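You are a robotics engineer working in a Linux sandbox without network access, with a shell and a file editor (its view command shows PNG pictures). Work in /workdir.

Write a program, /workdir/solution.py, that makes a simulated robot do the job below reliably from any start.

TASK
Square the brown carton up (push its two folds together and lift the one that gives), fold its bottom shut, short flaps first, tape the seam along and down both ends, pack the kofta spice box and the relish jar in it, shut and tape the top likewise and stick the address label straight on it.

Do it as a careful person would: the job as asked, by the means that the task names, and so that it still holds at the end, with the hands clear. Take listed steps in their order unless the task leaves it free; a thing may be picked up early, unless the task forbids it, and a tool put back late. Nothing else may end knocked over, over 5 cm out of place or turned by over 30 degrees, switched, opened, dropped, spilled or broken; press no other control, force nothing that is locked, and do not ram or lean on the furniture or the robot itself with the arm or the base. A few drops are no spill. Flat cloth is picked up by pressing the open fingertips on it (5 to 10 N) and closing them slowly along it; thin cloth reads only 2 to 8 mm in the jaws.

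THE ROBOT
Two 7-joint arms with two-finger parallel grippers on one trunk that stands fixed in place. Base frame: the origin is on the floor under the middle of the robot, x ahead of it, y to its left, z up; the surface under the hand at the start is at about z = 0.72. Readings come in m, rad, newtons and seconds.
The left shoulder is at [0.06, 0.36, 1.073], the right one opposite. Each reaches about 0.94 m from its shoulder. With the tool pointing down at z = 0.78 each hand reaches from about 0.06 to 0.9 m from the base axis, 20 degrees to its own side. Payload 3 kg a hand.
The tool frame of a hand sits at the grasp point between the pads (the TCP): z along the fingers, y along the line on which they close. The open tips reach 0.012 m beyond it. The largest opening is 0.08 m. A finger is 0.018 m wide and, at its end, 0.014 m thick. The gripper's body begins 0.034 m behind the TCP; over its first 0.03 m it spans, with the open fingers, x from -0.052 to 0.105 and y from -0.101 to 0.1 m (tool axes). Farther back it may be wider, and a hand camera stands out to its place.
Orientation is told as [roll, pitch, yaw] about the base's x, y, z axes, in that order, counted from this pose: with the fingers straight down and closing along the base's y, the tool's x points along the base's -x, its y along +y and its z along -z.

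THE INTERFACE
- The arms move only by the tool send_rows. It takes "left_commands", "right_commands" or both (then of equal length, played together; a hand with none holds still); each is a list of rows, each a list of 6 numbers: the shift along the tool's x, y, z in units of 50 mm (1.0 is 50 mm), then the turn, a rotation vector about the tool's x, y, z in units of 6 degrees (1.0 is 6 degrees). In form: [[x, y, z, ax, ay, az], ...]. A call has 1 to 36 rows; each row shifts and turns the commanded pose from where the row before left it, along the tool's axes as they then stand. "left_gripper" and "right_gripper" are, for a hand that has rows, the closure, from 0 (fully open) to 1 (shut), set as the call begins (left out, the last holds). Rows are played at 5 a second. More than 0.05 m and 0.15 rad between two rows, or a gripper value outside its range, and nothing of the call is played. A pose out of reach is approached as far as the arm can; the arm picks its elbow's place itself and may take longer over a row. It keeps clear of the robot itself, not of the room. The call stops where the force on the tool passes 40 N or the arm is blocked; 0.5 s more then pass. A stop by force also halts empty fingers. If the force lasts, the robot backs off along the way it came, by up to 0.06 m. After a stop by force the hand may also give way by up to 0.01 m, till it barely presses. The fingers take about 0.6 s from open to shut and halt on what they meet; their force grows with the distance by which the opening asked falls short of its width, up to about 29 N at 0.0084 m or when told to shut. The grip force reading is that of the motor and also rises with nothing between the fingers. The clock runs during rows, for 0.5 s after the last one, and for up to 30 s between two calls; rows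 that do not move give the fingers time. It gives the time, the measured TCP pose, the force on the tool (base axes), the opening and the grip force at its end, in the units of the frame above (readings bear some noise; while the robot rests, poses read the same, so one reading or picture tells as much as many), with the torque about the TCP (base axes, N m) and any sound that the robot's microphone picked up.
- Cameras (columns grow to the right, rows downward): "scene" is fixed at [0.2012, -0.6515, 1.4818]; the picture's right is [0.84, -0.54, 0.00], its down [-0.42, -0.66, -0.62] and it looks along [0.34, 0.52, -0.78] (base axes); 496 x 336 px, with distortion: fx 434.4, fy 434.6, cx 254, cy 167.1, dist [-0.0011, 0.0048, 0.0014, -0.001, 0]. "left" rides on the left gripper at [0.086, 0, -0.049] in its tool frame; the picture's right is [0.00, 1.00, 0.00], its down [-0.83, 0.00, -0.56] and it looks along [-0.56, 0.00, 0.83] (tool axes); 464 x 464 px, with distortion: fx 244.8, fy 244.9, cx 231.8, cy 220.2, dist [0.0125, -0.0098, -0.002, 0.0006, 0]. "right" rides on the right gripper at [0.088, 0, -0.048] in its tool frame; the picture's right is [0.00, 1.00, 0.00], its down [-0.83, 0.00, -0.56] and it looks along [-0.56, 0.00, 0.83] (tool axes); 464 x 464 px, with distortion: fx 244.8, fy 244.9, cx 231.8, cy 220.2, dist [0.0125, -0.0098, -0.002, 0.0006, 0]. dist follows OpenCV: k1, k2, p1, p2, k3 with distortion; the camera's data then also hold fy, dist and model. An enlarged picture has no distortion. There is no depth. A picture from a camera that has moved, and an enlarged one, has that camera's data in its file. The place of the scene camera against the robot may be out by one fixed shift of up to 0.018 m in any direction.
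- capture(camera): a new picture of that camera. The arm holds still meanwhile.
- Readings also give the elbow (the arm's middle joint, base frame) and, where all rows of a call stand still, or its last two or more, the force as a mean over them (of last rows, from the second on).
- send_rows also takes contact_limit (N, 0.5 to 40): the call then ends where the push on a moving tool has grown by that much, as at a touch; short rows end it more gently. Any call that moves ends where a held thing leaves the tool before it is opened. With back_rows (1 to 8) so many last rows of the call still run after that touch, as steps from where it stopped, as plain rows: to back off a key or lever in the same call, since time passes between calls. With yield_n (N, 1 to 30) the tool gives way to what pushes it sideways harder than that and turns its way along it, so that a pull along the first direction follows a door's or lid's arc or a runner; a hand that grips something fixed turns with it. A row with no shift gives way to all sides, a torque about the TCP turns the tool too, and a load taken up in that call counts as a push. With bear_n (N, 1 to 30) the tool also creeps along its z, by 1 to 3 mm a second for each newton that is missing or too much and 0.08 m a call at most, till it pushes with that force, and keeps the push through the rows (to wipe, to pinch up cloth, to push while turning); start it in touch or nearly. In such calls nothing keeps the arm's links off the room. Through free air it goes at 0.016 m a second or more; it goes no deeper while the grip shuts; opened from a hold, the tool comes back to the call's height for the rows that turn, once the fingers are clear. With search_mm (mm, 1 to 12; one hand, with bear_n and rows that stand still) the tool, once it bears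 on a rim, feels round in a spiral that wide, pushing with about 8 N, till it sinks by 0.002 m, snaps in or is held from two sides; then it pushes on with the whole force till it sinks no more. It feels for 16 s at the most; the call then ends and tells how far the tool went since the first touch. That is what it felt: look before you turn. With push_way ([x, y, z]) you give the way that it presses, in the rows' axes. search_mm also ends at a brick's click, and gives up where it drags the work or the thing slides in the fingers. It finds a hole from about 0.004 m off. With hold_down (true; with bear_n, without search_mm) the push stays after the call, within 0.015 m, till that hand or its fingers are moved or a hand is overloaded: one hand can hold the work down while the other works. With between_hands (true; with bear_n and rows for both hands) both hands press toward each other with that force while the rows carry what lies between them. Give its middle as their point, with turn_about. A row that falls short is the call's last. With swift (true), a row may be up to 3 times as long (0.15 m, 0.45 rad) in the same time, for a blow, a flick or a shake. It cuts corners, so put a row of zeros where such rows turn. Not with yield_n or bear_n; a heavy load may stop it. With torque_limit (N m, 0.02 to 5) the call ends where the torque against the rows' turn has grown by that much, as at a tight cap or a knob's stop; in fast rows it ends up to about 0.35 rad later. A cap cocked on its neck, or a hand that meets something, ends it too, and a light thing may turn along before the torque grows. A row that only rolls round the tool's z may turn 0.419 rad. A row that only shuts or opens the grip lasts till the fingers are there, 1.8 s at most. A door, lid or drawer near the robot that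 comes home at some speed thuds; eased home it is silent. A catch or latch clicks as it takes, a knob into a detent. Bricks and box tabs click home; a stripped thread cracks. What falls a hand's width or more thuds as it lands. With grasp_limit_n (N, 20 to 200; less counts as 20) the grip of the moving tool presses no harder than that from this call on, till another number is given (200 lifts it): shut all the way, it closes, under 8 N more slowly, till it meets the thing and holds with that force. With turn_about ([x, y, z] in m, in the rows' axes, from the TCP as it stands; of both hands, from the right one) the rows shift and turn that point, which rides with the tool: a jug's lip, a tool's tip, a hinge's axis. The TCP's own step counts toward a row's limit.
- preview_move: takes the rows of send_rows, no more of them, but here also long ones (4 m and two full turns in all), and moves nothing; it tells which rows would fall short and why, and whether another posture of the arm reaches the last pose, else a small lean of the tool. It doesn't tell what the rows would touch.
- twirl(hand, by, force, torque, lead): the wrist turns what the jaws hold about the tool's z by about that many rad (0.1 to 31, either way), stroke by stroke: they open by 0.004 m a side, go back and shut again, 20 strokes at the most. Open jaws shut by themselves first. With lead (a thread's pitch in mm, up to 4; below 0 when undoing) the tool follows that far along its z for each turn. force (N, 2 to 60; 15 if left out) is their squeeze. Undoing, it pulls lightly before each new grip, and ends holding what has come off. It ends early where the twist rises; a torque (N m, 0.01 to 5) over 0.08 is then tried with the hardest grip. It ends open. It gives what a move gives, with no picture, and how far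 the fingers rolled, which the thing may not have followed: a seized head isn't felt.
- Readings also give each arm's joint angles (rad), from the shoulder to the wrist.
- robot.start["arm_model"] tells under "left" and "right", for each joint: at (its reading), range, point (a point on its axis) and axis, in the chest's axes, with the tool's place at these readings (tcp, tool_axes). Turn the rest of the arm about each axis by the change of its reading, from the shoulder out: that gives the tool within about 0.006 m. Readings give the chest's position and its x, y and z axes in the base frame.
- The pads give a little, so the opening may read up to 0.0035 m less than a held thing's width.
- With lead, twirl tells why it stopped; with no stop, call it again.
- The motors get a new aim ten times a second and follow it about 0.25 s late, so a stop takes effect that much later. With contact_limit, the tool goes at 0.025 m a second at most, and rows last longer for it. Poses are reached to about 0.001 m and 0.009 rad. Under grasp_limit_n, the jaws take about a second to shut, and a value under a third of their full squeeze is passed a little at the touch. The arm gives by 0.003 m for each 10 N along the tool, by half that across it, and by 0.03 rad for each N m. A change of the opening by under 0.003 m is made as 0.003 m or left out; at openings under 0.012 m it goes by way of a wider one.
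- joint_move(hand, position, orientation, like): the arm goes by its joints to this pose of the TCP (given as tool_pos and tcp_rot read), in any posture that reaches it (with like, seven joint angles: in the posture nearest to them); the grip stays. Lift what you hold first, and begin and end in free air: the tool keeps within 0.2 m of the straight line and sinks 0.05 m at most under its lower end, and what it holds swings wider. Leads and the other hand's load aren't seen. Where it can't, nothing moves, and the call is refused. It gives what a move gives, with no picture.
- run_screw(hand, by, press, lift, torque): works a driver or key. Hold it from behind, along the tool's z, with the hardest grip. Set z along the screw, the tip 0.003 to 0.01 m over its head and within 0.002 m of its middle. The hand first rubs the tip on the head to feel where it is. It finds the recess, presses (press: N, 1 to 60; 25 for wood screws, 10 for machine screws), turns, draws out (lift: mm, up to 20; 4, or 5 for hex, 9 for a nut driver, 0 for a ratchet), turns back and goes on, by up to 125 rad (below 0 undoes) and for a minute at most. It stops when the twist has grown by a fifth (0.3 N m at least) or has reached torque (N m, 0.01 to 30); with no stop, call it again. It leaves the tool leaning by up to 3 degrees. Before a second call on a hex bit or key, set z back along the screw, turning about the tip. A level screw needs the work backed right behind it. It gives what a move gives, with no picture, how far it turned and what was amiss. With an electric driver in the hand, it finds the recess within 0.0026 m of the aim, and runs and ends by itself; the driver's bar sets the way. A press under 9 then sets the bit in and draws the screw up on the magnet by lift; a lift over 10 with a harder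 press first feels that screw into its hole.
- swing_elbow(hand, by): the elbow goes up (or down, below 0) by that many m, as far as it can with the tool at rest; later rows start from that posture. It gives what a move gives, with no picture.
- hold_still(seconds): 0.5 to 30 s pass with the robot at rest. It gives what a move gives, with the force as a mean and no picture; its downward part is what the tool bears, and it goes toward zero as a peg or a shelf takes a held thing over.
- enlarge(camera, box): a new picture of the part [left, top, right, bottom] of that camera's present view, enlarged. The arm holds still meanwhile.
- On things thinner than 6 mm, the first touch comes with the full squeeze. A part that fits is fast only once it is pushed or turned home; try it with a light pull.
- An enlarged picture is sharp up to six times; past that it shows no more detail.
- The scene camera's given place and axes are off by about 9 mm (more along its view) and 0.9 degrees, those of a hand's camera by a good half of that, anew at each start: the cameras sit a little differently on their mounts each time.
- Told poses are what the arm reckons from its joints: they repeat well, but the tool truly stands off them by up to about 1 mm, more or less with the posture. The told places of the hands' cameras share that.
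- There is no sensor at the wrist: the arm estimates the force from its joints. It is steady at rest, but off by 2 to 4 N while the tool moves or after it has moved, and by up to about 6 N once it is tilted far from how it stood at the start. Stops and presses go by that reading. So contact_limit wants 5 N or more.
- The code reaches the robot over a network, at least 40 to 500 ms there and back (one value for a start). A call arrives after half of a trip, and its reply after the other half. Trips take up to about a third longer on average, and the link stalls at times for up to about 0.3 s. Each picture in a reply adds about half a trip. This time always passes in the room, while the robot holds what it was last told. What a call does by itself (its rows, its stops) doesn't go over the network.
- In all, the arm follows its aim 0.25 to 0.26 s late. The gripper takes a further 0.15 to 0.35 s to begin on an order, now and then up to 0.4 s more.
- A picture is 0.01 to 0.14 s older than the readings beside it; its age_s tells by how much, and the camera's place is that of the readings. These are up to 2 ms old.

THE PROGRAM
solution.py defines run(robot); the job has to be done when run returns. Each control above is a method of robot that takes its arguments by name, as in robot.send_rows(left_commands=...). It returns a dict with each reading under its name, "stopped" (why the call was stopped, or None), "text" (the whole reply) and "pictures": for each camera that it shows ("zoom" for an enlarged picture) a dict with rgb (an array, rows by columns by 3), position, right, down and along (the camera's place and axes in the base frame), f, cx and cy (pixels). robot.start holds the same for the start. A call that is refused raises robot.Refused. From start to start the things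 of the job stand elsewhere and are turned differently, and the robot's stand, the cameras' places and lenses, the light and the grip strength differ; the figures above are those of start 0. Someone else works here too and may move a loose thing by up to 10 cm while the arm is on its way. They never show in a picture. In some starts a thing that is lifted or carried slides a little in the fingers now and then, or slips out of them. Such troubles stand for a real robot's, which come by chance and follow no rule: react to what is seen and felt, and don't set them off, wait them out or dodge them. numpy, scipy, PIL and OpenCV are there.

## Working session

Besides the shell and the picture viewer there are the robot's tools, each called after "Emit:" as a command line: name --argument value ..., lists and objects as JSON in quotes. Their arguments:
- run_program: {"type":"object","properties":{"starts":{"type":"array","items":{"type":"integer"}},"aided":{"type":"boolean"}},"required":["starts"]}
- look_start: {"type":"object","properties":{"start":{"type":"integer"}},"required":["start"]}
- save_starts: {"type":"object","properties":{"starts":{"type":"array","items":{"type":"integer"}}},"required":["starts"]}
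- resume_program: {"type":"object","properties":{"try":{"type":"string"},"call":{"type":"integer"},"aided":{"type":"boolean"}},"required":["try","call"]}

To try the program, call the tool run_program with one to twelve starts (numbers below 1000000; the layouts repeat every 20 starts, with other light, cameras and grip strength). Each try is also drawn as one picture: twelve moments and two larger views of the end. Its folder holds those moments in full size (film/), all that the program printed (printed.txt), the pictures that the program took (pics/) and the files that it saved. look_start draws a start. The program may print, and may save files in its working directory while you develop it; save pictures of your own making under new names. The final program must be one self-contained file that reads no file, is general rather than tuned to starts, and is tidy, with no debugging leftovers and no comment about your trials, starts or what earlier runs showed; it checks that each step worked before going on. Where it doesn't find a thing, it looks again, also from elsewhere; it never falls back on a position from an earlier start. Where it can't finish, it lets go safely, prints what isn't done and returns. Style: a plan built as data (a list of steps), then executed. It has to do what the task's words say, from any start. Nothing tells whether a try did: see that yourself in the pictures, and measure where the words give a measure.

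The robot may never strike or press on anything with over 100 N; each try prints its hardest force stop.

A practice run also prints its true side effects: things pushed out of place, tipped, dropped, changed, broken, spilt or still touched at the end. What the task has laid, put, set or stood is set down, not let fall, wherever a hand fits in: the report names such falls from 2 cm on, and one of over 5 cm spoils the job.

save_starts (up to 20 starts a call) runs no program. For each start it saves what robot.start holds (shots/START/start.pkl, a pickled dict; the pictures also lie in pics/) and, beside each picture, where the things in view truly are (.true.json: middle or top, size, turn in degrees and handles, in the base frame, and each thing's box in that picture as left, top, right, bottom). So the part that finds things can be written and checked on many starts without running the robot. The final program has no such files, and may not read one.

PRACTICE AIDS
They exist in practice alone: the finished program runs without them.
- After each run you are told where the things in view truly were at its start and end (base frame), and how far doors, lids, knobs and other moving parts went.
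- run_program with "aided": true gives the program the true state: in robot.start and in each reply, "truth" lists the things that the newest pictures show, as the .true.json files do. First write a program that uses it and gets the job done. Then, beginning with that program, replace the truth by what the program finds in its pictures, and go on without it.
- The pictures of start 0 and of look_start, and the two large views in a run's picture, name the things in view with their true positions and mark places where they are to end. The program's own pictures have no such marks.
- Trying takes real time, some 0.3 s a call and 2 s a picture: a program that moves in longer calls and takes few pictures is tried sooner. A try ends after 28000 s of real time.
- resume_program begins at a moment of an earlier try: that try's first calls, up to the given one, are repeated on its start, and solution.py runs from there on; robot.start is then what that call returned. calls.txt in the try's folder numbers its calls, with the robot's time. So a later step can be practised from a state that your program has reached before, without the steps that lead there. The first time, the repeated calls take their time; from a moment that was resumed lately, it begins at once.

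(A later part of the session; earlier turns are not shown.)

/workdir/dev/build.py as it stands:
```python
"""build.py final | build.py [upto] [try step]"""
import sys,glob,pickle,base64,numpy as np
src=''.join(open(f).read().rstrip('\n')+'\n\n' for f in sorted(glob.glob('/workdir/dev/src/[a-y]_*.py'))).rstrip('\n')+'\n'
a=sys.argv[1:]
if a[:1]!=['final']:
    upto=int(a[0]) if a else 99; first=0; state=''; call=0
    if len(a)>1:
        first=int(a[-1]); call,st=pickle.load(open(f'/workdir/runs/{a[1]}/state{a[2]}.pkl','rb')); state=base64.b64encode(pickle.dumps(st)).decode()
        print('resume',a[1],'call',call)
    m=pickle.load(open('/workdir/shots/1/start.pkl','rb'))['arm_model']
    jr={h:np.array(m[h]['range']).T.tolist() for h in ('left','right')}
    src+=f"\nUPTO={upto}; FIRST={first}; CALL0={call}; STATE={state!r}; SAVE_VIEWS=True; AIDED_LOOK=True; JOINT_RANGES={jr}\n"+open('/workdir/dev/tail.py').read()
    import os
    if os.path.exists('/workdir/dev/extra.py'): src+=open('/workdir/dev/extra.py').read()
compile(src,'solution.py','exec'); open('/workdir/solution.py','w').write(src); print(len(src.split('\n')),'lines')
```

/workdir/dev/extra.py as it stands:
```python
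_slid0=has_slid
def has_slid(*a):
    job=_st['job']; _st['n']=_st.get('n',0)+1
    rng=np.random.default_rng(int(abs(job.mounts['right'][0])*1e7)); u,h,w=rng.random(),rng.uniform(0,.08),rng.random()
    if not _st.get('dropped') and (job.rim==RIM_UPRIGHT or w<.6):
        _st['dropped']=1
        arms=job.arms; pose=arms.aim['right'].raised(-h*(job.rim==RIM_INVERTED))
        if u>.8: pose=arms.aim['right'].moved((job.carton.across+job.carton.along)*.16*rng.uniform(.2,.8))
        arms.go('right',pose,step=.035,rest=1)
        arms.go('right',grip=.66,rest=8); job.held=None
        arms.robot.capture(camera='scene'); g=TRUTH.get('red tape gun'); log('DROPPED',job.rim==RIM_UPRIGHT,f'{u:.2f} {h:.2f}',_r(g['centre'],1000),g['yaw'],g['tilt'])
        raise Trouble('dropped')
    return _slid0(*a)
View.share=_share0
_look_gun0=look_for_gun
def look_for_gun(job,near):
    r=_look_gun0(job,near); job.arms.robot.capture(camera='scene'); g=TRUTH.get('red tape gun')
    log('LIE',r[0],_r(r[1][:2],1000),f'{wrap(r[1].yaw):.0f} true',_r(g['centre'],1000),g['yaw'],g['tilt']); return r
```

```bash
cd /workdir/dev; rm -f extra.py; python build.py final; cp ../solution.py final_145.txt; python -m pyflakes ../solution.py 2>&1 | head; awk 'length>135' ../solution.py | wc -l; python dry.py nokin 2>&1 | tail -3
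```

```text
2187 lines
python3.13: No module named pyflakes
0
17 [  0.408  -0.104 -87.   ] slide 109 sq 15 stand [ 0.48 -0.2 ] work [ 0.49  -0.205 25.   ] room 20 reach 28 moves 2 pushed 40 t=799s cpu 23 
18 [  0.537  -0.131 -90.   ] slide 182 sq 13 stand [ 0.58 -0.1 ] work [ 0.55 -0.16 20.  ] room 18 reach 24 moves 3 pushed 0 t=793s cpu 14 
19 [   0.525   -0.22  -103.   ] slide 45 sq 20 stand [ 0.52 -0.16] work [ 0.52 -0.19 20.  ] room 26 reach 22 moves 1 pushed 0 t=742s cpu 10 
```

Emit:
run_program --starts '[280,281,282,283,284,285,286,287,288,289]'

```text
start 280: the program ran to its end; ended at 946 s after 384 calls; force stops 0; side effects: none; picture: runs/145_start280/film.png
truly, at the start (base frame, m): brown carton middle [0.537, -0.161, 0.722], turned -117.0 degrees; kofta spice box middle [0.514, 0.195, 0.74], turned -170.0 degrees; brown carton inside top [0.497, -0.141, 0.798], turned -117.0 degrees; relish jar middle [0.473, 0.052, 0.752], turned 155.0 degrees; address label middle [0.633, 0.122, 0.795], turned -118.0 degrees; label feeder middle [0.656, 0.11, 0.757], turned -118.0 degrees; brown carton left top flap middle [0.628, -0.169, 0.728], turned to 0.0 degrees (shut 90.0, open 0.0); brown carton front top flap middle [0.616, -0.202, 0.722], turned to 0.0 degrees (shut 90.0, open 0.0); brown carton back top flap middle [0.548, -0.335, 0.731], turned to 0.0 degrees (shut 90.0, open 0.0); brown carton left wall middle [0.553, -0.13, 0.728], turned to 2.0 degrees (shut 90.0, open 0.0); leaflet middle [0.855, -0.246, 0.853], turned -101.0 degrees; brown carton back wall middle [0.469, -0.295, 0.731], turned to 178.0 degrees (shut 90.0, open 0.0); brown carton right top flap middle [0.528, -0.365, 0.724], turned to -0.0 degrees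 (shut 90.0, open 0.0); brown carton right wall middle [0.452, -0.326, 0.724], turned to 2.0 degrees (shut 90.0, open 0.0); brown carton left bottom flap middle [0.477, -0.091, 0.728], turned to 0.0 degrees (shut 90.0, open 0.0); brown carton front bottom flap middle [0.458, -0.121, 0.722], turned to 0.0 degrees (shut 90.0, open 0.0)
truly, at the end (base frame, m): brown carton middle [0.494, -0.117, 0.773], turned 19.0 degrees; address label middle [0.498, -0.16, 0.825], turned -71.0 degrees; brown carton front top flap middle [0.507, -0.153, 0.823], turned to 90.2 degrees (shut 90.0, open 0.0); brown carton back top flap middle [0.535, -0.225, 0.823], turned to 90.0 degrees (shut 90.0, open 0.0); brown carton left top flap middle [0.451, -0.212, 0.819], turned to 89.9 degrees (shut 90.0, open 0.0); brown carton back wall middle [0.548, -0.261, 0.772], turned to 91.3 degrees (shut 90.0, open 0.0); brown carton left wall middle [0.415, -0.226, 0.772], turned to 88.7 degrees (shut 90.0, open 0.0); brown carton right top flap middle [0.591, -0.166, 0.819], turned to 89.9 degrees (shut 90.0, open 0.0); brown carton right wall middle [0.627, -0.152, 0.772], turned to 88.7 degrees (shut 90.0, open 0.0); red tape gun middle [0.566, -0.646, 0.749], turned 37.0 degrees; label feeder middle [0.656, 0.11, 0.757], turned -118.0 degrees
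truly, parts that move: brown carton left top flap turns from 90 (shut) to 0 (open) degrees: 0 at the start, 0 to 119.9 on the way, 89.9 at the end; brown carton front top flap turns from 90 (shut) to 0 (open) degrees: 0 at the start, -99.4 to 90.3 on the way, 90.2 at the end; brown carton back top flap turns from 90 (shut) to 0 (open) degrees: 0 at the start, -99.5 to 90.6 on the way, 90 at the end; brown carton left wall turns from 90 (shut) to 0 (open) degrees: 2 at the start, 2 to 135 on the way, 88.7 at the end; brown carton back wall turns from 90 (shut) to 0 (open) degrees: 178 at the start, 45 to 178 on the way, 91.3 at the end; brown carton right top flap turns from 90 (shut) to 0 (open) degrees: -0 at the start, -0 to 121.2 on the way, 89.9 at the end; brown carton right wall turns from 90 (shut) to 0 (open) degrees: 2 at the start, 2 to 135 on the way, 88.7 at the end; brown carton left bottom flap turns from 90 (shut) to 0 (open) degrees: 0 at the start, 0 to 111.4 on the way, 89.7 at the end
The carton is packed, taped and labelled.

start 281: the program ran to its end; ended at 1020 s after 390 calls; force stops 0; side effects: none; picture: runs/145_start281/film.png
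truly, at the start (base frame, m): brown carton middle [0.55, -0.175, 0.722], turned -90.0 degrees; kofta spice box middle [0.508, 0.16, 0.74], turned 68.0 degrees; brown carton inside top [0.505, -0.175, 0.798], turned -90.0 degrees; relish jar middle [0.414, 0.169, 0.752], turned 52.0 degrees; address label middle [0.645, 0.08, 0.795], turned -90.0 degrees; brown carton back wall middle [0.55, -0.325, 0.731], turned to 178.0 degrees (shut 90.0, open 0.0); brown carton back bottom flap middle [0.461, -0.325, 0.731], turned to 0.0 degrees (shut 90.0, open 0.0); brown carton right bottom flap middle [0.465, -0.36, 0.724], turned to -0.0 degrees (shut 90.0, open 0.0); brown carton right wall middle [0.55, -0.36, 0.724], turned to 2.0 degrees (shut 90.0, open 0.0); brown carton front bottom flap middle [0.461, -0.175, 0.722], turned to 0.0 degrees (shut 90.0, open 0.0); brown carton back top flap middle [0.639, -0.325, 0.731], turned to 0.0 degrees (shut 90.0, open 0.0); brown carton left bottom flap middle [0.465, -0.14, 0.728], turned to 0.0 degrees (shut 90.0, open 0.0); brown carton left wall middle [0.55, -0.14, 0.728], turned to 2.0 degrees (shut 90.0, open 0.0); brown carton right top flap middle [0.635, -0.36, 0.724], turned to -0.0 degrees (shut 90.0, open 0.0); brown carton front top flap middle [0.639, -0.175, 0.722], turned to 0.0 degrees (shut 90.0, open 0.0); brown carton left top flap middle [0.635, -0.14, 0.728], turned to 0.0 degrees (shut 90.0, open 0.0)
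truly, at the end (base frame, m): brown carton middle [0.489, -0.123, 0.773], turned 20.0 degrees; address label middle [0.492, -0.167, 0.825], turned -70.0 degrees; brown carton front top flap middle [0.502, -0.159, 0.823], turned to 90.2 degrees (shut 90.0, open 0.0); brown carton back top flap middle [0.532, -0.231, 0.823], turned to 90.0 degrees (shut 90.0, open 0.0); brown carton left top flap middle [0.448, -0.22, 0.819], turned to 89.9 degrees (shut 90.0, open 0.0); brown carton back wall middle [0.545, -0.266, 0.772], turned to 91.2 degrees (shut 90.0, open 0.0); brown carton left wall middle [0.412, -0.234, 0.772], turned to 88.8 degrees (shut 90.0, open 0.0); brown carton right top flap middle [0.586, -0.17, 0.819], turned to 89.9 degrees (shut 90.0, open 0.0); brown carton right wall middle [0.622, -0.156, 0.772], turned to 88.8 degrees (shut 90.0, open 0.0); red tape gun middle [0.512, -0.606, 0.749], turned 12.0 degrees; label feeder middle [0.671, 0.08, 0.757], turned -90.0 degrees
truly, parts that move: brown carton back wall turns from 90 (shut) to 0 (open) degrees: 178 at the start, 45 to 178 on the way, 91.2 at the end; brown carton back bottom flap turns from 90 (shut) to 0 (open) degrees: 0 at the start, -19.5 to 90.3 on the way, 89.9 at the end; brown carton right bottom flap turns from 90 (shut) to 0 (open) degrees: -0 at the start, -0 to 115.2 on the way, 89.7 at the end; brown carton right wall turns from 90 (shut) to 0 (open) degrees: 2 at the start, 2 to 135 on the way, 88.8 at the end; brown carton front bottom flap turns from 90 (shut) to 0 (open) degrees: 0 at the start, -2.3 to 90.3 on the way, 90 at the end; brown carton back top flap turns from 90 (shut) to 0 (open) degrees: 0 at the start, -98.8 to 90.3 on the way, 90 at the end; brown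 carton left bottom flap turns from 90 (shut) to 0 (open) degrees: 0 at the start, 0 to 112.6 on the way, 89.7 at the end; brown carton left wall turns from 90 (shut) to 0 (open) degrees: 2 at the start, 2 to 135 on the way, 88.8 at the end
The carton is packed, taped and labelled.

start 282: the program ran to its end; ended at 885 s after 384 calls; force stops 0; side effects: none; picture: runs/145_start282/film.png
truly, at the start (base frame, m): brown carton middle [0.513, -0.157, 0.722], turned -107.0 degrees; kofta spice box middle [0.416, 0.185, 0.74], turned -137.0 degrees; brown carton inside top [0.47, -0.145, 0.798], turned -107.0 degrees; relish jar middle [0.461, 0.05, 0.752], turned -33.0 degrees; address label middle [0.609, 0.102, 0.795], turned -112.0 degrees; label feeder middle [0.634, 0.093, 0.757], turned -112.0 degrees; brown carton back wall middle [0.47, -0.301, 0.731], turned to 178.0 degrees (shut 90.0, open 0.0); brown carton right wall middle [0.46, -0.335, 0.724], turned to 2.0 degrees (shut 90.0, open 0.0); brown carton back bottom flap middle [0.385, -0.276, 0.731], turned to 0.0 degrees (shut 90.0, open 0.0); brown carton back top flap middle [0.555, -0.326, 0.731], turned to 0.0 degrees (shut 90.0, open 0.0); brown carton right bottom flap middle [0.379, -0.311, 0.724], turned to -0.0 degrees (shut 90.0, open 0.0); brown carton right top flap middle [0.542, -0.359, 0.724], turned to -0.0 degrees (shut 90.0, open 0.0); brown carton left wall middle [0.523, -0.124, 0.728], turned to 2.0 degrees (shut 90.0, open 0.0); brown carton front bottom flap middle [0.428, -0.132, 0.722], turned to 0.0 degrees (shut 90.0, open 0.0); brown carton front top flap middle [0.598, -0.183, 0.722], turned to 0.0 degrees (shut 90.0, open 0.0); brown carton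 left bottom flap middle [0.442, -0.1, 0.728], turned to 0.0 degrees (shut 90.0, open 0.0)
truly, at the end (base frame, m): brown carton middle [0.461, -0.093, 0.773], turned 25.0 degrees; address label middle [0.469, -0.133, 0.825], turned -65.0 degrees; brown carton front top flap middle [0.477, -0.128, 0.823], turned to 90.2 degrees (shut 90.0, open 0.0); brown carton left top flap middle [0.428, -0.192, 0.819], turned to 89.9 degrees (shut 90.0, open 0.0); brown carton back top flap middle [0.513, -0.197, 0.823], turned to 90.0 degrees (shut 90.0, open 0.0); brown carton back wall middle [0.529, -0.231, 0.772], turned to 91.5 degrees (shut 90.0, open 0.0); brown carton left wall middle [0.393, -0.209, 0.772], turned to 88.5 degrees (shut 90.0, open 0.0); brown carton right top flap middle [0.562, -0.132, 0.819], turned to 89.9 degrees (shut 90.0, open 0.0); brown carton right wall middle [0.596, -0.115, 0.772], turned to 88.5 degrees (shut 90.0, open 0.0); red tape gun middle [0.533, -0.508, 0.749], turned 13.0 degrees; label feeder middle [0.634, 0.092, 0.757], turned -111.0 degrees
truly, parts that move: brown carton back wall turns from 90 (shut) to 0 (open) degrees: 178 at the start, 45 to 178 on the way, 91.5 at the end; brown carton right wall turns from 90 (shut) to 0 (open) degrees: 2 at the start, 2 to 135 on the way, 88.5 at the end; brown carton back bottom flap turns from 90 (shut) to 0 (open) degrees: 0 at the start, -11.1 to 90.5 on the way, 89.9 at the end; brown carton back top flap turns from 90 (shut) to 0 (open) degrees: 0 at the start, -99.2 to 90.3 on the way, 90 at the end; brown carton right bottom flap turns from 90 (shut) to 0 (open) degrees: -0 at the start, -0 to 118.1 on the way, 89.7 at the end; brown carton right top flap turns from 90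 (shut) to 0 (open) degrees: -0 at the start, -0 to 120.5 on the way, 89.9 at the end; brown carton left wall turns from 90 (shut) to 0 (open) degrees: 2 at the start, 2 to 135 on the way, 88.5 at the end; brown carton front bottom flap turns from 90 (shut) to 0 (open) degrees: 0 at the start, -2.3 to 90.3 on the way, 90 at the end
The carton is packed, taped and labelled.

start 283: the program ran to its end; ended at 974 s after 385 calls; force stops 0; side effects: none; picture: runs/145_start283/film.png
truly, at the start (base frame, m): brown carton middle [0.559, -0.137, 0.722], turned -120.0 degrees; kofta spice box middle [0.331, 0.099, 0.74], turned -86.0 degrees; brown carton inside top [0.521, -0.114, 0.798], turned -120.0 degrees; relish jar middle [0.464, 0.093, 0.752], turned 174.0 degrees; address label middle [0.595, 0.13, 0.795], turned -90.0 degrees; label feeder middle [0.621, 0.13, 0.757], turned -90.0 degrees; brown carton back top flap middle [0.56, -0.311, 0.731], turned to 0.0 degrees (shut 90.0, open 0.0); brown carton right top flap middle [0.539, -0.339, 0.724], turned to -0.0 degrees (shut 90.0, open 0.0); brown carton back wall middle [0.484, -0.266, 0.731], turned to 178.0 degrees (shut 90.0, open 0.0); brown carton right wall middle [0.466, -0.297, 0.724], turned to 2.0 degrees (shut 90.0, open 0.0); brown carton front top flap middle [0.636, -0.181, 0.722], turned to 0.0 degrees (shut 90.0, open 0.0); leaflet middle [0.849, -0.2, 0.853], turned -90.0 degrees; brown carton left top flap middle [0.65, -0.149, 0.728], turned to 0.0 degrees (shut 90.0, open 0.0); red tape gun middle [0.464, -0.556, 0.749], turned 10.0 degrees; brown carton back bottom flap middle [0.407, -0.221, 0.731], turned to 0.0 degrees (shut 90.0, open 0.0); brown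 carton right bottom flap middle [0.393, -0.254, 0.724], turned to -0.0 degrees (shut 90.0, open 0.0)
truly, at the end (base frame, m): brown carton middle [0.467, -0.096, 0.773], turned 24.0 degrees; address label middle [0.474, -0.141, 0.825], turned -66.0 degrees; brown carton front top flap middle [0.482, -0.131, 0.823], turned to 90.2 degrees (shut 90.0, open 0.0); brown carton left top flap middle [0.432, -0.196, 0.819], turned to 89.9 degrees (shut 90.0, open 0.0); brown carton back top flap middle [0.517, -0.201, 0.823], turned to 90.0 degrees (shut 90.0, open 0.0); brown carton back wall middle [0.532, -0.235, 0.772], turned to 91.2 degrees (shut 90.0, open 0.0); brown carton left wall middle [0.398, -0.212, 0.772], turned to 88.8 degrees (shut 90.0, open 0.0); brown carton right top flap middle [0.567, -0.136, 0.819], turned to 89.9 degrees (shut 90.0, open 0.0); brown carton right wall middle [0.602, -0.12, 0.772], turned to 88.8 degrees (shut 90.0, open 0.0); red tape gun middle [0.464, -0.553, 0.749], turned 11.0 degrees; label feeder middle [0.621, 0.13, 0.757], turned -90.0 degrees
truly, parts that move: brown carton back top flap turns from 90 (shut) to 0 (open) degrees: 0 at the start, -100.2 to 90.3 on the way, 90 at the end; brown carton right top flap turns from 90 (shut) to 0 (open) degrees: -0 at the start, -0 to 119.9 on the way, 89.9 at the end; brown carton back wall turns from 90 (shut) to 0 (open) degrees: 178 at the start, 45 to 178 on the way, 91.2 at the end; brown carton right wall turns from 90 (shut) to 0 (open) degrees: 2 at the start, 2 to 135 on the way, 88.8 at the end; brown carton front top flap turns from 90 (shut) to 0 (open) degrees: 0 at the start, -98.8 to 90.3 on the way, 90.2 at the end; brown carton left top flap turns from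 90 (shut) to 0 (open) degrees: 0 at the start, 0 to 120.1 on the way, 89.9 at the end; brown carton back bottom flap turns from 90 (shut) to 0 (open) degrees: 0 at the start, -19 to 90.4 on the way, 89.9 at the end; brown carton right bottom flap turns from 90 (shut) to 0 (open) degrees: -0 at the start, -0 to 114.1 on the way, 89.7 at the end
The carton is packed, taped and labelled.

start 284: the program ran to its end; ended at 1040 s after 415 calls; force stops 0; side effects: none; picture: runs/145_start284/film.png
truly, at the start (base frame, m): brown carton middle [0.493, -0.256, 0.722], turned -70.0 degrees; kofta spice box middle [0.499, 0.092, 0.74], turned 28.0 degrees; brown carton inside top [0.451, -0.271, 0.798], turned -70.0 degrees; relish jar middle [0.503, -0.029, 0.752], turned -13.0 degrees; address label middle [0.654, 0.002, 0.795], turned -65.0 degrees; label feeder middle [0.678, 0.013, 0.757], turned -65.0 degrees; brown carton back wall middle [0.544, -0.397, 0.731], turned to 178.0 degrees (shut 90.0, open 0.0); brown carton back bottom flap middle [0.46, -0.427, 0.731], turned to 0.0 degrees (shut 90.0, open 0.0); brown carton front bottom flap middle [0.41, -0.286, 0.722], turned to 0.0 degrees (shut 90.0, open 0.0); brown carton left wall middle [0.482, -0.223, 0.728], turned to 2.0 degrees (shut 90.0, open 0.0); brown carton left bottom flap middle [0.402, -0.251, 0.728], turned to 0.0 degrees (shut 90.0, open 0.0); brown carton back top flap middle [0.627, -0.367, 0.731], turned to 0.0 degrees (shut 90.0, open 0.0); brown carton front top flap middle [0.577, -0.226, 0.722], turned to 0.0 degrees (shut 90.0, open 0.0); brown carton left top flap middle [0.562, -0.194, 0.728], turned to 0.0 degrees (shut 90.0, open 0.0); red tape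 gun middle [0.518, -0.606, 0.749], turned 13.0 degrees; leaflet middle [0.808, -0.348, 0.853], turned -93.0 degrees
truly, at the end (base frame, m): brown carton middle [0.503, -0.154, 0.773], turned 22.0 degrees; address label middle [0.507, -0.198, 0.825], turned -68.0 degrees; brown carton front top flap middle [0.517, -0.19, 0.823], turned to 90.2 degrees (shut 90.0, open 0.0); brown carton back top flap middle [0.548, -0.26, 0.823], turned to 90.0 degrees (shut 90.0, open 0.0); brown carton left top flap middle [0.464, -0.252, 0.819], turned to 89.8 degrees (shut 90.0, open 0.0); brown carton back wall middle [0.563, -0.296, 0.772], turned to 91.1 degrees (shut 90.0, open 0.0); brown carton left wall middle [0.429, -0.267, 0.772], turned to 88.9 degrees (shut 90.0, open 0.0); brown carton right top flap middle [0.601, -0.198, 0.819], turned to 89.8 degrees (shut 90.0, open 0.0); brown carton right wall middle [0.636, -0.183, 0.772], turned to 88.9 degrees (shut 90.0, open 0.0); red tape gun middle [0.514, -0.603, 0.749], turned 14.0 degrees; leaflet middle [0.808, -0.348, 0.853], turned -93.0 degrees; label feeder middle [0.678, 0.013, 0.757], turned -65.0 degrees
truly, parts that move: brown carton back wall turns from 90 (shut) to 0 (open) degrees: 178 at the start, 45 to 178 on the way, 91.1 at the end; brown carton back bottom flap turns from 90 (shut) to 0 (open) degrees: 0 at the start, -18.5 to 90.3 on the way, 89.9 at the end; brown carton front bottom flap turns from 90 (shut) to 0 (open) degrees: 0 at the start, -2.3 to 90.3 on the way, 89.9 at the end; brown carton left wall turns from 90 (shut) to 0 (open) degrees: 2 at the start, 2 to 135 on the way, 88.9 at the end; brown carton left bottom flap turns from 90 (shut) to 0 (open) degrees: 0 at the start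, 0 to 114.8 on the way, 89.7 at the end; brown carton back top flap turns from 90 (shut) to 0 (open) degrees: 0 at the start, -98.7 to 90.6 on the way, 90 at the end; brown carton front top flap turns from 90 (shut) to 0 (open) degrees: 0 at the start, -99 to 90.3 on the way, 90.2 at the end; brown carton left top flap turns from 90 (shut) to 0 (open) degrees: 0 at the start, 0 to 119.7 on the way, 89.8 at the end
Trouble on trying to make room: the jar is not where it was
The carton is packed, taped and labelled.

start 285: the program ran to its end; ended at 946 s after 415 calls; force stops 0; side effects: none; picture: runs/145_start285/film.png
truly, at the start (base frame, m): brown carton middle [0.518, -0.052, 0.722], turned -110.0 degrees; kofta spice box middle [0.519, 0.266, 0.74], turned -146.0 degrees; brown carton inside top [0.476, -0.037, 0.798], turned -110.0 degrees; relish jar middle [0.537, 0.155, 0.752], turned 51.0 degrees; address label middle [0.677, 0.128, 0.795], turned -95.0 degrees; label feeder middle [0.702, 0.126, 0.757], turned -95.0 degrees; brown carton back wall middle [0.467, -0.193, 0.731], turned to 178.0 degrees (shut 90.0, open 0.0); brown carton back top flap middle [0.55, -0.224, 0.731], turned to 0.0 degrees (shut 90.0, open 0.0); brown carton right wall middle [0.455, -0.226, 0.724], turned to 2.0 degrees (shut 90.0, open 0.0); brown carton front top flap middle [0.602, -0.083, 0.722], turned to 0.0 degrees (shut 90.0, open 0.0); brown carton right top flap middle [0.535, -0.255, 0.724], turned to -0.0 degrees (shut 90.0, open 0.0); brown carton left wall middle [0.53, -0.019, 0.728], turned to 2.0 degrees (shut 90.0, open 0.0); brown carton left top flap middle [0.61, -0.048, 0.728], turned to 0.0 degrees (shut 90.0,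 open 0.0); brown carton back bottom flap middle [0.383, -0.163, 0.731], turned to 0.0 degrees (shut 90.0, open 0.0); brown carton front bottom flap middle [0.435, -0.022, 0.722], turned to 0.0 degrees (shut 90.0, open 0.0); brown carton right bottom flap middle [0.375, -0.197, 0.724], turned to -0.0 degrees (shut 90.0, open 0.0)
truly, at the end (base frame, m): brown carton middle [0.517, -0.06, 0.773], turned 19.0 degrees; address label middle [0.522, -0.102, 0.825], turned -71.0 degrees; brown carton front top flap middle [0.529, -0.097, 0.823], turned to 90.2 degrees (shut 90.0, open 0.0); brown carton back top flap middle [0.557, -0.169, 0.823], turned to 90.0 degrees (shut 90.0, open 0.0); brown carton left top flap middle [0.473, -0.156, 0.819], turned to 89.9 degrees (shut 90.0, open 0.0); brown carton back wall middle [0.569, -0.205, 0.772], turned to 91.2 degrees (shut 90.0, open 0.0); brown carton right top flap middle [0.613, -0.11, 0.819], turned to 89.9 degrees (shut 90.0, open 0.0); brown carton left wall middle [0.437, -0.169, 0.772], turned to 88.8 degrees (shut 90.0, open 0.0); red tape gun middle [0.587, -0.468, 0.749], turned 6.0 degrees; brown carton right wall middle [0.649, -0.097, 0.772], turned to 88.8 degrees (shut 90.0, open 0.0); label feeder middle [0.703, 0.125, 0.757], turned -95.0 degrees
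truly, parts that move: brown carton back wall turns from 90 (shut) to 0 (open) degrees: 178 at the start, 45 to 178 on the way, 91.2 at the end; brown carton back top flap turns from 90 (shut) to 0 (open) degrees: 0 at the start, -98 to 90.5 on the way, 90 at the end; brown carton right wall turns from 90 (shut) to 0 (open) degrees: 2 at the start, 2 to 135 on the way, 88.8 at the end; brown carton front top flap turns from 90 (shut) to 0 (open) degrees: 0 at the start, -98.7 to 90.3 on the way, 90.2 at the end; brown carton right top flap turns from 90 (shut) to 0 (open) degrees: -0 at the start, -0 to 120.5 on the way, 89.9 at the end; brown carton left wall turns from 90 (shut) to 0 (open) degrees: 2 at the start, 2 to 135 on the way, 88.8 at the end; brown carton left top flap turns from 90 (shut) to 0 (open) degrees: 0 at the start, 0 to 119.6 on the way, 89.9 at the end; brown carton back bottom flap turns from 90 (shut) to 0 (open) degrees: 0 at the start, -16.9 to 90.3 on the way, 89.9 at the end
Trouble on trying to make room: stopped in row 5 (left hand): the held thing left the tool; the commanded pose is now the measured one
Trouble on trying to tape the bottom: stopped in row 8 (right hand): the held thing left the tool; the commanded pose is now the measured one
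The carton is packed, taped and labelled.

start 286: the program ran to its end; ended at 914 s after 375 calls; force stops 0; side effects: none; picture: runs/145_start286/film.png
truly, at the start (base frame, m): brown carton middle [0.6, -0.125, 0.722], turned -90.0 degrees; kofta spice box middle [0.475, 0.192, 0.74], turned 3.0 degrees; brown carton inside top [0.555, -0.125, 0.798], turned -90.0 degrees; relish jar middle [0.496, 0.027, 0.752], turned 95.0 degrees; address label middle [0.695, 0.13, 0.795], turned -90.0 degrees; brown carton back wall middle [0.6, -0.275, 0.731], turned to 178.0 degrees (shut 90.0, open 0.0); brown carton back bottom flap middle [0.511, -0.275, 0.731], turned to 0.0 degrees (shut 90.0, open 0.0); brown carton back top flap middle [0.689, -0.275, 0.731], turned to 0.0 degrees (shut 90.0, open 0.0); red tape gun middle [0.564, -0.556, 0.749], turned 10.0 degrees; label feeder middle [0.721, 0.13, 0.757], turned -90.0 degrees; brown carton front bottom flap middle [0.511, -0.125, 0.722], turned to 0.0 degrees (shut 90.0, open 0.0); brown carton front top flap middle [0.689, -0.125, 0.722], turned to 0.0 degrees (shut 90.0, open 0.0); brown carton left wall middle [0.6, -0.09, 0.728], turned to 2.0 degrees (shut 90.0, open 0.0); brown carton left bottom flap middle [0.515, -0.09, 0.728], turned to 0.0 degrees (shut 90.0, open 0.0); brown carton left top flap middle [0.685, -0.09, 0.728], turned to 0.0 degrees (shut 90.0, open 0.0); leaflet middle [0.949, -0.2, 0.853], turned -90.0 degrees
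truly, at the end (base frame, m): brown carton middle [0.519, -0.092, 0.773], turned 19.0 degrees; address label middle [0.523, -0.135, 0.825], turned -70.0 degrees; brown carton front top flap middle [0.532, -0.128, 0.823], turned to 90.2 degrees (shut 90.0, open 0.0); brown carton back top flap middle [0.561, -0.2, 0.823], turned to 90.0 degrees (shut 90.0, open 0.0); brown carton left top flap middle [0.476, -0.187, 0.819], turned to 89.9 degrees (shut 90.0, open 0.0); brown carton back wall middle [0.574, -0.236, 0.772], turned to 91.7 degrees (shut 90.0, open 0.0); brown carton left wall middle [0.441, -0.201, 0.772], turned to 88.3 degrees (shut 90.0, open 0.0); brown carton right top flap middle [0.616, -0.141, 0.819], turned to 89.9 degrees (shut 90.0, open 0.0); brown carton right wall middle [0.652, -0.127, 0.772], turned to 88.3 degrees (shut 90.0, open 0.0); red tape gun middle [0.564, -0.558, 0.749], turned 13.0 degrees
truly, parts that move: brown carton back wall turns from 90 (shut) to 0 (open) degrees: 178 at the start, 45 to 178 on the way, 91.7 at the end; brown carton back bottom flap turns from 90 (shut) to 0 (open) degrees: 0 at the start, -19 to 90.4 on the way, 90 at the end; brown carton back top flap turns from 90 (shut) to 0 (open) degrees: 0 at the start, -100.1 to 90.5 on the way, 90 at the end; brown carton front bottom flap turns from 90 (shut) to 0 (open) degrees: 0 at the start, -2.4 to 90.3 on the way, 90 at the end; brown carton front top flap turns from 90 (shut) to 0 (open) degrees: 0 at the start, -98.6 to 90.3 on the way, 90.2 at the end; brown carton left wall turns from 90 (shut) to 0 (open) degrees: 2 at the start, 2 to 135 on the way, 88.3 at the end; brown carton left bottom flap turns from 90 (shut) to 0 (open) degrees: 0 at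 the start, 0 to 113 on the way, 89.7 at the end; brown carton left top flap turns from 90 (shut) to 0 (open) degrees: 0 at the start, 0 to 119.2 on the way, 89.9 at the end
The carton is packed, taped and labelled.

start 287: the program ran to its end; ended at 1008 s after 401 calls; force stops 0; side effects: none; picture: runs/145_start287/film.png
truly, at the start (base frame, m): brown carton middle [0.489, -0.215, 0.722], turned -86.0 degrees; kofta spice box middle [0.405, 0.08, 0.74], turned 60.0 degrees; brown carton inside top [0.444, -0.219, 0.798], turned -86.0 degrees; relish jar middle [0.4, -0.021, 0.752], turned 126.0 degrees; address label middle [0.587, -0.024, 0.795], turned -91.0 degrees; brown carton back wall middle [0.5, -0.365, 0.731], turned to 178.0 degrees (shut 90.0, open 0.0); brown carton back top flap middle [0.588, -0.358, 0.731], turned to 0.0 degrees (shut 90.0, open 0.0); label feeder middle [0.613, -0.025, 0.757], turned -91.0 degrees; brown carton back bottom flap middle [0.411, -0.371, 0.731], turned to 0.0 degrees (shut 90.0, open 0.0); red tape gun middle [0.477, -0.559, 0.749], turned 11.0 degrees; brown carton front top flap middle [0.577, -0.209, 0.722], turned to 0.0 degrees (shut 90.0, open 0.0); brown carton left wall middle [0.486, -0.18, 0.728], turned to 2.0 degrees (shut 90.0, open 0.0); brown carton front bottom flap middle [0.4, -0.222, 0.722], turned to 0.0 degrees (shut 90.0, open 0.0); brown carton left top flap middle [0.571, -0.174, 0.728], turned to 0.0 degrees (shut 90.0, open 0.0); brown carton left bottom flap middle [0.402, -0.186, 0.728], turned to 0.0 degrees (shut 90.0, open 0.0); leaflet middle [0.831, -0.281, 0.853], turned -77.0 degrees
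truly, at the end (base frame, m): brown carton middle [0.497, -0.162, 0.773], turned 28.0 degrees; address label middle [0.508, -0.205, 0.825], turned -62.0 degrees; brown carton front top flap middle [0.515, -0.196, 0.823], turned to 90.1 degrees (shut 90.0, open 0.0); brown carton left top flap middle [0.468, -0.263, 0.819], turned to 89.8 degrees (shut 90.0, open 0.0); brown carton back top flap middle [0.553, -0.263, 0.823], turned to 90.0 degrees (shut 90.0, open 0.0); brown carton left wall middle [0.435, -0.282, 0.772], turned to 88.9 degrees (shut 90.0, open 0.0); brown carton back wall middle [0.571, -0.297, 0.772], turned to 91.1 degrees (shut 90.0, open 0.0); brown carton right top flap middle [0.599, -0.196, 0.819], turned to 89.8 degrees (shut 90.0, open 0.0); red tape gun middle [0.475, -0.555, 0.749], turned 12.0 degrees; brown carton right wall middle [0.633, -0.178, 0.772], turned to 88.9 degrees (shut 90.0, open 0.0); label feeder middle [0.613, -0.025, 0.757], turned -91.0 degrees; leaflet middle [0.831, -0.281, 0.853], turned -77.0 degrees
truly, parts that move: brown carton back wall turns from 90 (shut) to 0 (open) degrees: 178 at the start, 45 to 178 on the way, 91.1 at the end; brown carton back top flap turns from 90 (shut) to 0 (open) degrees: 0 at the start, -99 to 90.5 on the way, 90 at the end; brown carton back bottom flap turns from 90 (shut) to 0 (open) degrees: 0 at the start, -38.8 to 90.3 on the way, 89.9 at the end; brown carton front top flap turns from 90 (shut) to 0 (open) degrees: 0 at the start, -99.1 to 90.3 on the way, 90.1 at the end; brown carton left wall turns from 90 (shut) to 0 (open) degrees: 2 at the start, 2 to 135 on the way, 88.9 at the end; brown carton front bottom flap turns from 90 (shut) to 0 (open) degrees: 0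 at the start, -2.6 to 90.3 on the way, 89.9 at the end; brown carton left top flap turns from 90 (shut) to 0 (open) degrees: 0 at the start, -0.7 to 119.1 on the way, 89.8 at the end; brown carton left bottom flap turns from 90 (shut) to 0 (open) degrees: 0 at the start, 0 to 114.6 on the way, 89.7 at the end
The carton is packed, taped and labelled.

start 288: the program ran to its end; ended at 844 s after 365 calls; force stops 0; side effects: none; picture: runs/145_start288/film.png
truly, at the start (base frame, m): brown carton middle [0.51, -0.131, 0.722], turned -108.0 degrees; kofta spice box middle [0.389, 0.166, 0.74], turned -67.0 degrees; brown carton inside top [0.468, -0.117, 0.798], turned -108.0 degrees; relish jar middle [0.53, 0.296, 0.752], turned -72.0 degrees; address label middle [0.543, 0.103, 0.795], turned -83.0 degrees; brown carton front top flap middle [0.594, -0.159, 0.722], turned to 0.0 degrees (shut 90.0, open 0.0); brown carton back top flap middle [0.548, -0.301, 0.731], turned to 0.0 degrees (shut 90.0, open 0.0); brown carton left top flap middle [0.602, -0.124, 0.728], turned to 0.0 degrees (shut 90.0, open 0.0); brown carton back wall middle [0.463, -0.274, 0.731], turned to 178.0 degrees (shut 90.0, open 0.0); leaflet middle [0.821, -0.133, 0.853], turned -88.0 degrees; brown carton left wall middle [0.521, -0.098, 0.728], turned to 2.0 degrees (shut 90.0, open 0.0); label feeder middle [0.569, 0.106, 0.757], turned -83.0 degrees; brown carton front bottom flap middle [0.426, -0.103, 0.722], turned to 0.0 degrees (shut 90.0, open 0.0); brown carton left bottom flap middle [0.44, -0.071, 0.728], turned to 0.0 degrees (shut 90.0, open 0.0); brown carton back bottom flap middle [0.379, -0.246, 0.731], turned to 0.0 degrees (shut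 90.0, open 0.0); red tape gun middle [0.494, -0.498, 0.749], turned 8.0 degrees
truly, at the end (base frame, m): brown carton middle [0.495, -0.133, 0.773], turned 28.0 degrees; address label middle [0.5, -0.177, 0.825], turned -62.0 degrees; brown carton front top flap middle [0.512, -0.167, 0.823], turned to 90.2 degrees (shut 90.0, open 0.0); brown carton left top flap middle [0.466, -0.235, 0.819], turned to 89.9 degrees (shut 90.0, open 0.0); brown carton back top flap middle [0.55, -0.235, 0.823], turned to 90.0 degrees (shut 90.0, open 0.0); brown carton left wall middle [0.432, -0.253, 0.772], turned to 89.3 degrees (shut 90.0, open 0.0); brown carton back wall middle [0.567, -0.269, 0.772], turned to 90.7 degrees (shut 90.0, open 0.0); brown carton right top flap middle [0.596, -0.167, 0.819], turned to 89.9 degrees (shut 90.0, open 0.0); red tape gun middle [0.494, -0.498, 0.749], turned 9.0 degrees; brown carton front bottom flap middle [0.512, -0.167, 0.722], turned to 90.0 degrees (shut 90.0, open 0.0); brown carton right wall middle [0.63, -0.149, 0.772], turned to 89.3 degrees (shut 90.0, open 0.0); label feeder middle [0.569, 0.106, 0.757], turned -83.0 degrees
truly, parts that move: brown carton front top flap turns from 90 (shut) to 0 (open) degrees: 0 at the start, -97.3 to 90.3 on the way, 90.2 at the end; brown carton back top flap turns from 90 (shut) to 0 (open) degrees: 0 at the start, -99.9 to 90.6 on the way, 90 at the end; brown carton left top flap turns from 90 (shut) to 0 (open) degrees: 0 at the start, 0 to 119.1 on the way, 89.9 at the end; brown carton back wall turns from 90 (shut) to 0 (open) degrees: 178 at the start, 45 to 178 on the way, 90.7 at the end; brown carton left wall turns from 90 (shut) to 0 (open) degrees: 2 at the start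, 2 to 135 on the way, 89.3 at the end; brown carton front bottom flap turns from 90 (shut) to 0 (open) degrees: 0 at the start, -2.4 to 90.3 on the way, 90 at the end; brown carton left bottom flap turns from 90 (shut) to 0 (open) degrees: 0 at the start, 0 to 114.1 on the way, 89.7 at the end; brown carton back bottom flap turns from 90 (shut) to 0 (open) degrees: 0 at the start, -18.4 to 90.4 on the way, 89.9 at the end
The carton is packed, taped and labelled.

start 289: the program ran to its end; ended at 900 s after 377 calls; force stops 0; side effects: none; picture: runs/145_start289/film.png
truly, at the start (base frame, m): brown carton middle [0.569, -0.215, 0.722], turned -96.0 degrees; kofta spice box middle [0.6, -0.003, 0.74], turned -99.0 degrees; brown carton inside top [0.525, -0.21, 0.798], turned -96.0 degrees; relish jar middle [0.611, 0.164, 0.752], turned -70.0 degrees; address label middle [0.722, 0.043, 0.795], turned -79.0 degrees; brown carton back bottom flap middle [0.464, -0.354, 0.731], turned to 0.0 degrees (shut 90.0, open 0.0); brown carton back wall middle [0.552, -0.363, 0.731], turned to 178.0 degrees (shut 90.0, open 0.0); brown carton back top flap middle [0.641, -0.373, 0.731], turned to 0.0 degrees (shut 90.0, open 0.0); brown carton front bottom flap middle [0.481, -0.205, 0.722], turned to 0.0 degrees (shut 90.0, open 0.0); brown carton left bottom flap middle [0.489, -0.17, 0.728], turned to 0.0 degrees (shut 90.0, open 0.0); brown carton left wall middle [0.573, -0.18, 0.728], turned to 2.0 degrees (shut 90.0, open 0.0); red tape gun middle [0.617, -0.566, 0.749], turned -12.0 degrees; brown carton front top flap middle [0.657, -0.224, 0.722], turned to 0.0 degrees (shut 90.0, open 0.0); brown carton left top flap middle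 [0.658, -0.189, 0.728], turned to 0.0 degrees (shut 90.0, open 0.0)
truly, at the end (base frame, m): brown carton middle [0.529, -0.078, 0.773], turned 15.0 degrees; address label middle [0.529, -0.122, 0.825], turned -76.0 degrees; brown carton front top flap middle [0.539, -0.115, 0.823], turned to 90.1 degrees (shut 90.0, open 0.0); brown carton back top flap middle [0.56, -0.189, 0.823], turned to 90.0 degrees (shut 90.0, open 0.0); brown carton left top flap middle [0.478, -0.17, 0.819], turned to 89.8 degrees (shut 90.0, open 0.0); brown carton back wall middle [0.57, -0.226, 0.772], turned to 90.8 degrees (shut 90.0, open 0.0); brown carton left wall middle [0.441, -0.18, 0.772], turned to 89.2 degrees (shut 90.0, open 0.0); brown carton right top flap middle [0.621, -0.133, 0.819], turned to 89.8 degrees (shut 90.0, open 0.0); brown carton right wall middle [0.658, -0.123, 0.772], turned to 89.2 degrees (shut 90.0, open 0.0); red tape gun middle [0.619, -0.567, 0.749], turned -10.0 degrees; label feeder middle [0.748, 0.047, 0.757], turned -79.0 degrees
truly, parts that move: brown carton back bottom flap turns from 90 (shut) to 0 (open) degrees: 0 at the start, -14.8 to 90.3 on the way, 89.9 at the end; brown carton back wall turns from 90 (shut) to 0 (open) degrees: 178 at the start, 45 to 178 on the way, 90.8 at the end; brown carton back top flap turns from 90 (shut) to 0 (open) degrees: 0 at the start, -98.5 to 90.4 on the way, 90 at the end; brown carton front bottom flap turns from 90 (shut) to 0 (open) degrees: 0 at the start, -2.3 to 90.3 on the way, 90 at the end; brown carton left bottom flap turns from 90 (shut) to 0 (open) degrees: 0 at the start, 0 to 114.1 on the way, 89.7 at the end; brown carton left wall turns from 90 (shut) to 0 (open) degrees: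 2 at the start, 2 to 135 on the way, 89.2 at the end; brown carton front top flap turns from 90 (shut) to 0 (open) degrees: 0 at the start, -98.3 to 90.3 on the way, 90.1 at the end; brown carton left top flap turns from 90 (shut) to 0 (open) degrees: 0 at the start, 0 to 114.4 on the way, 89.8 at the end
Trouble on trying to make room: the box is not where it was
The carton is packed, taped and labelled.
```

```bash
cd /workdir/dev; python v9.py 145
```

```text
(no output)
```

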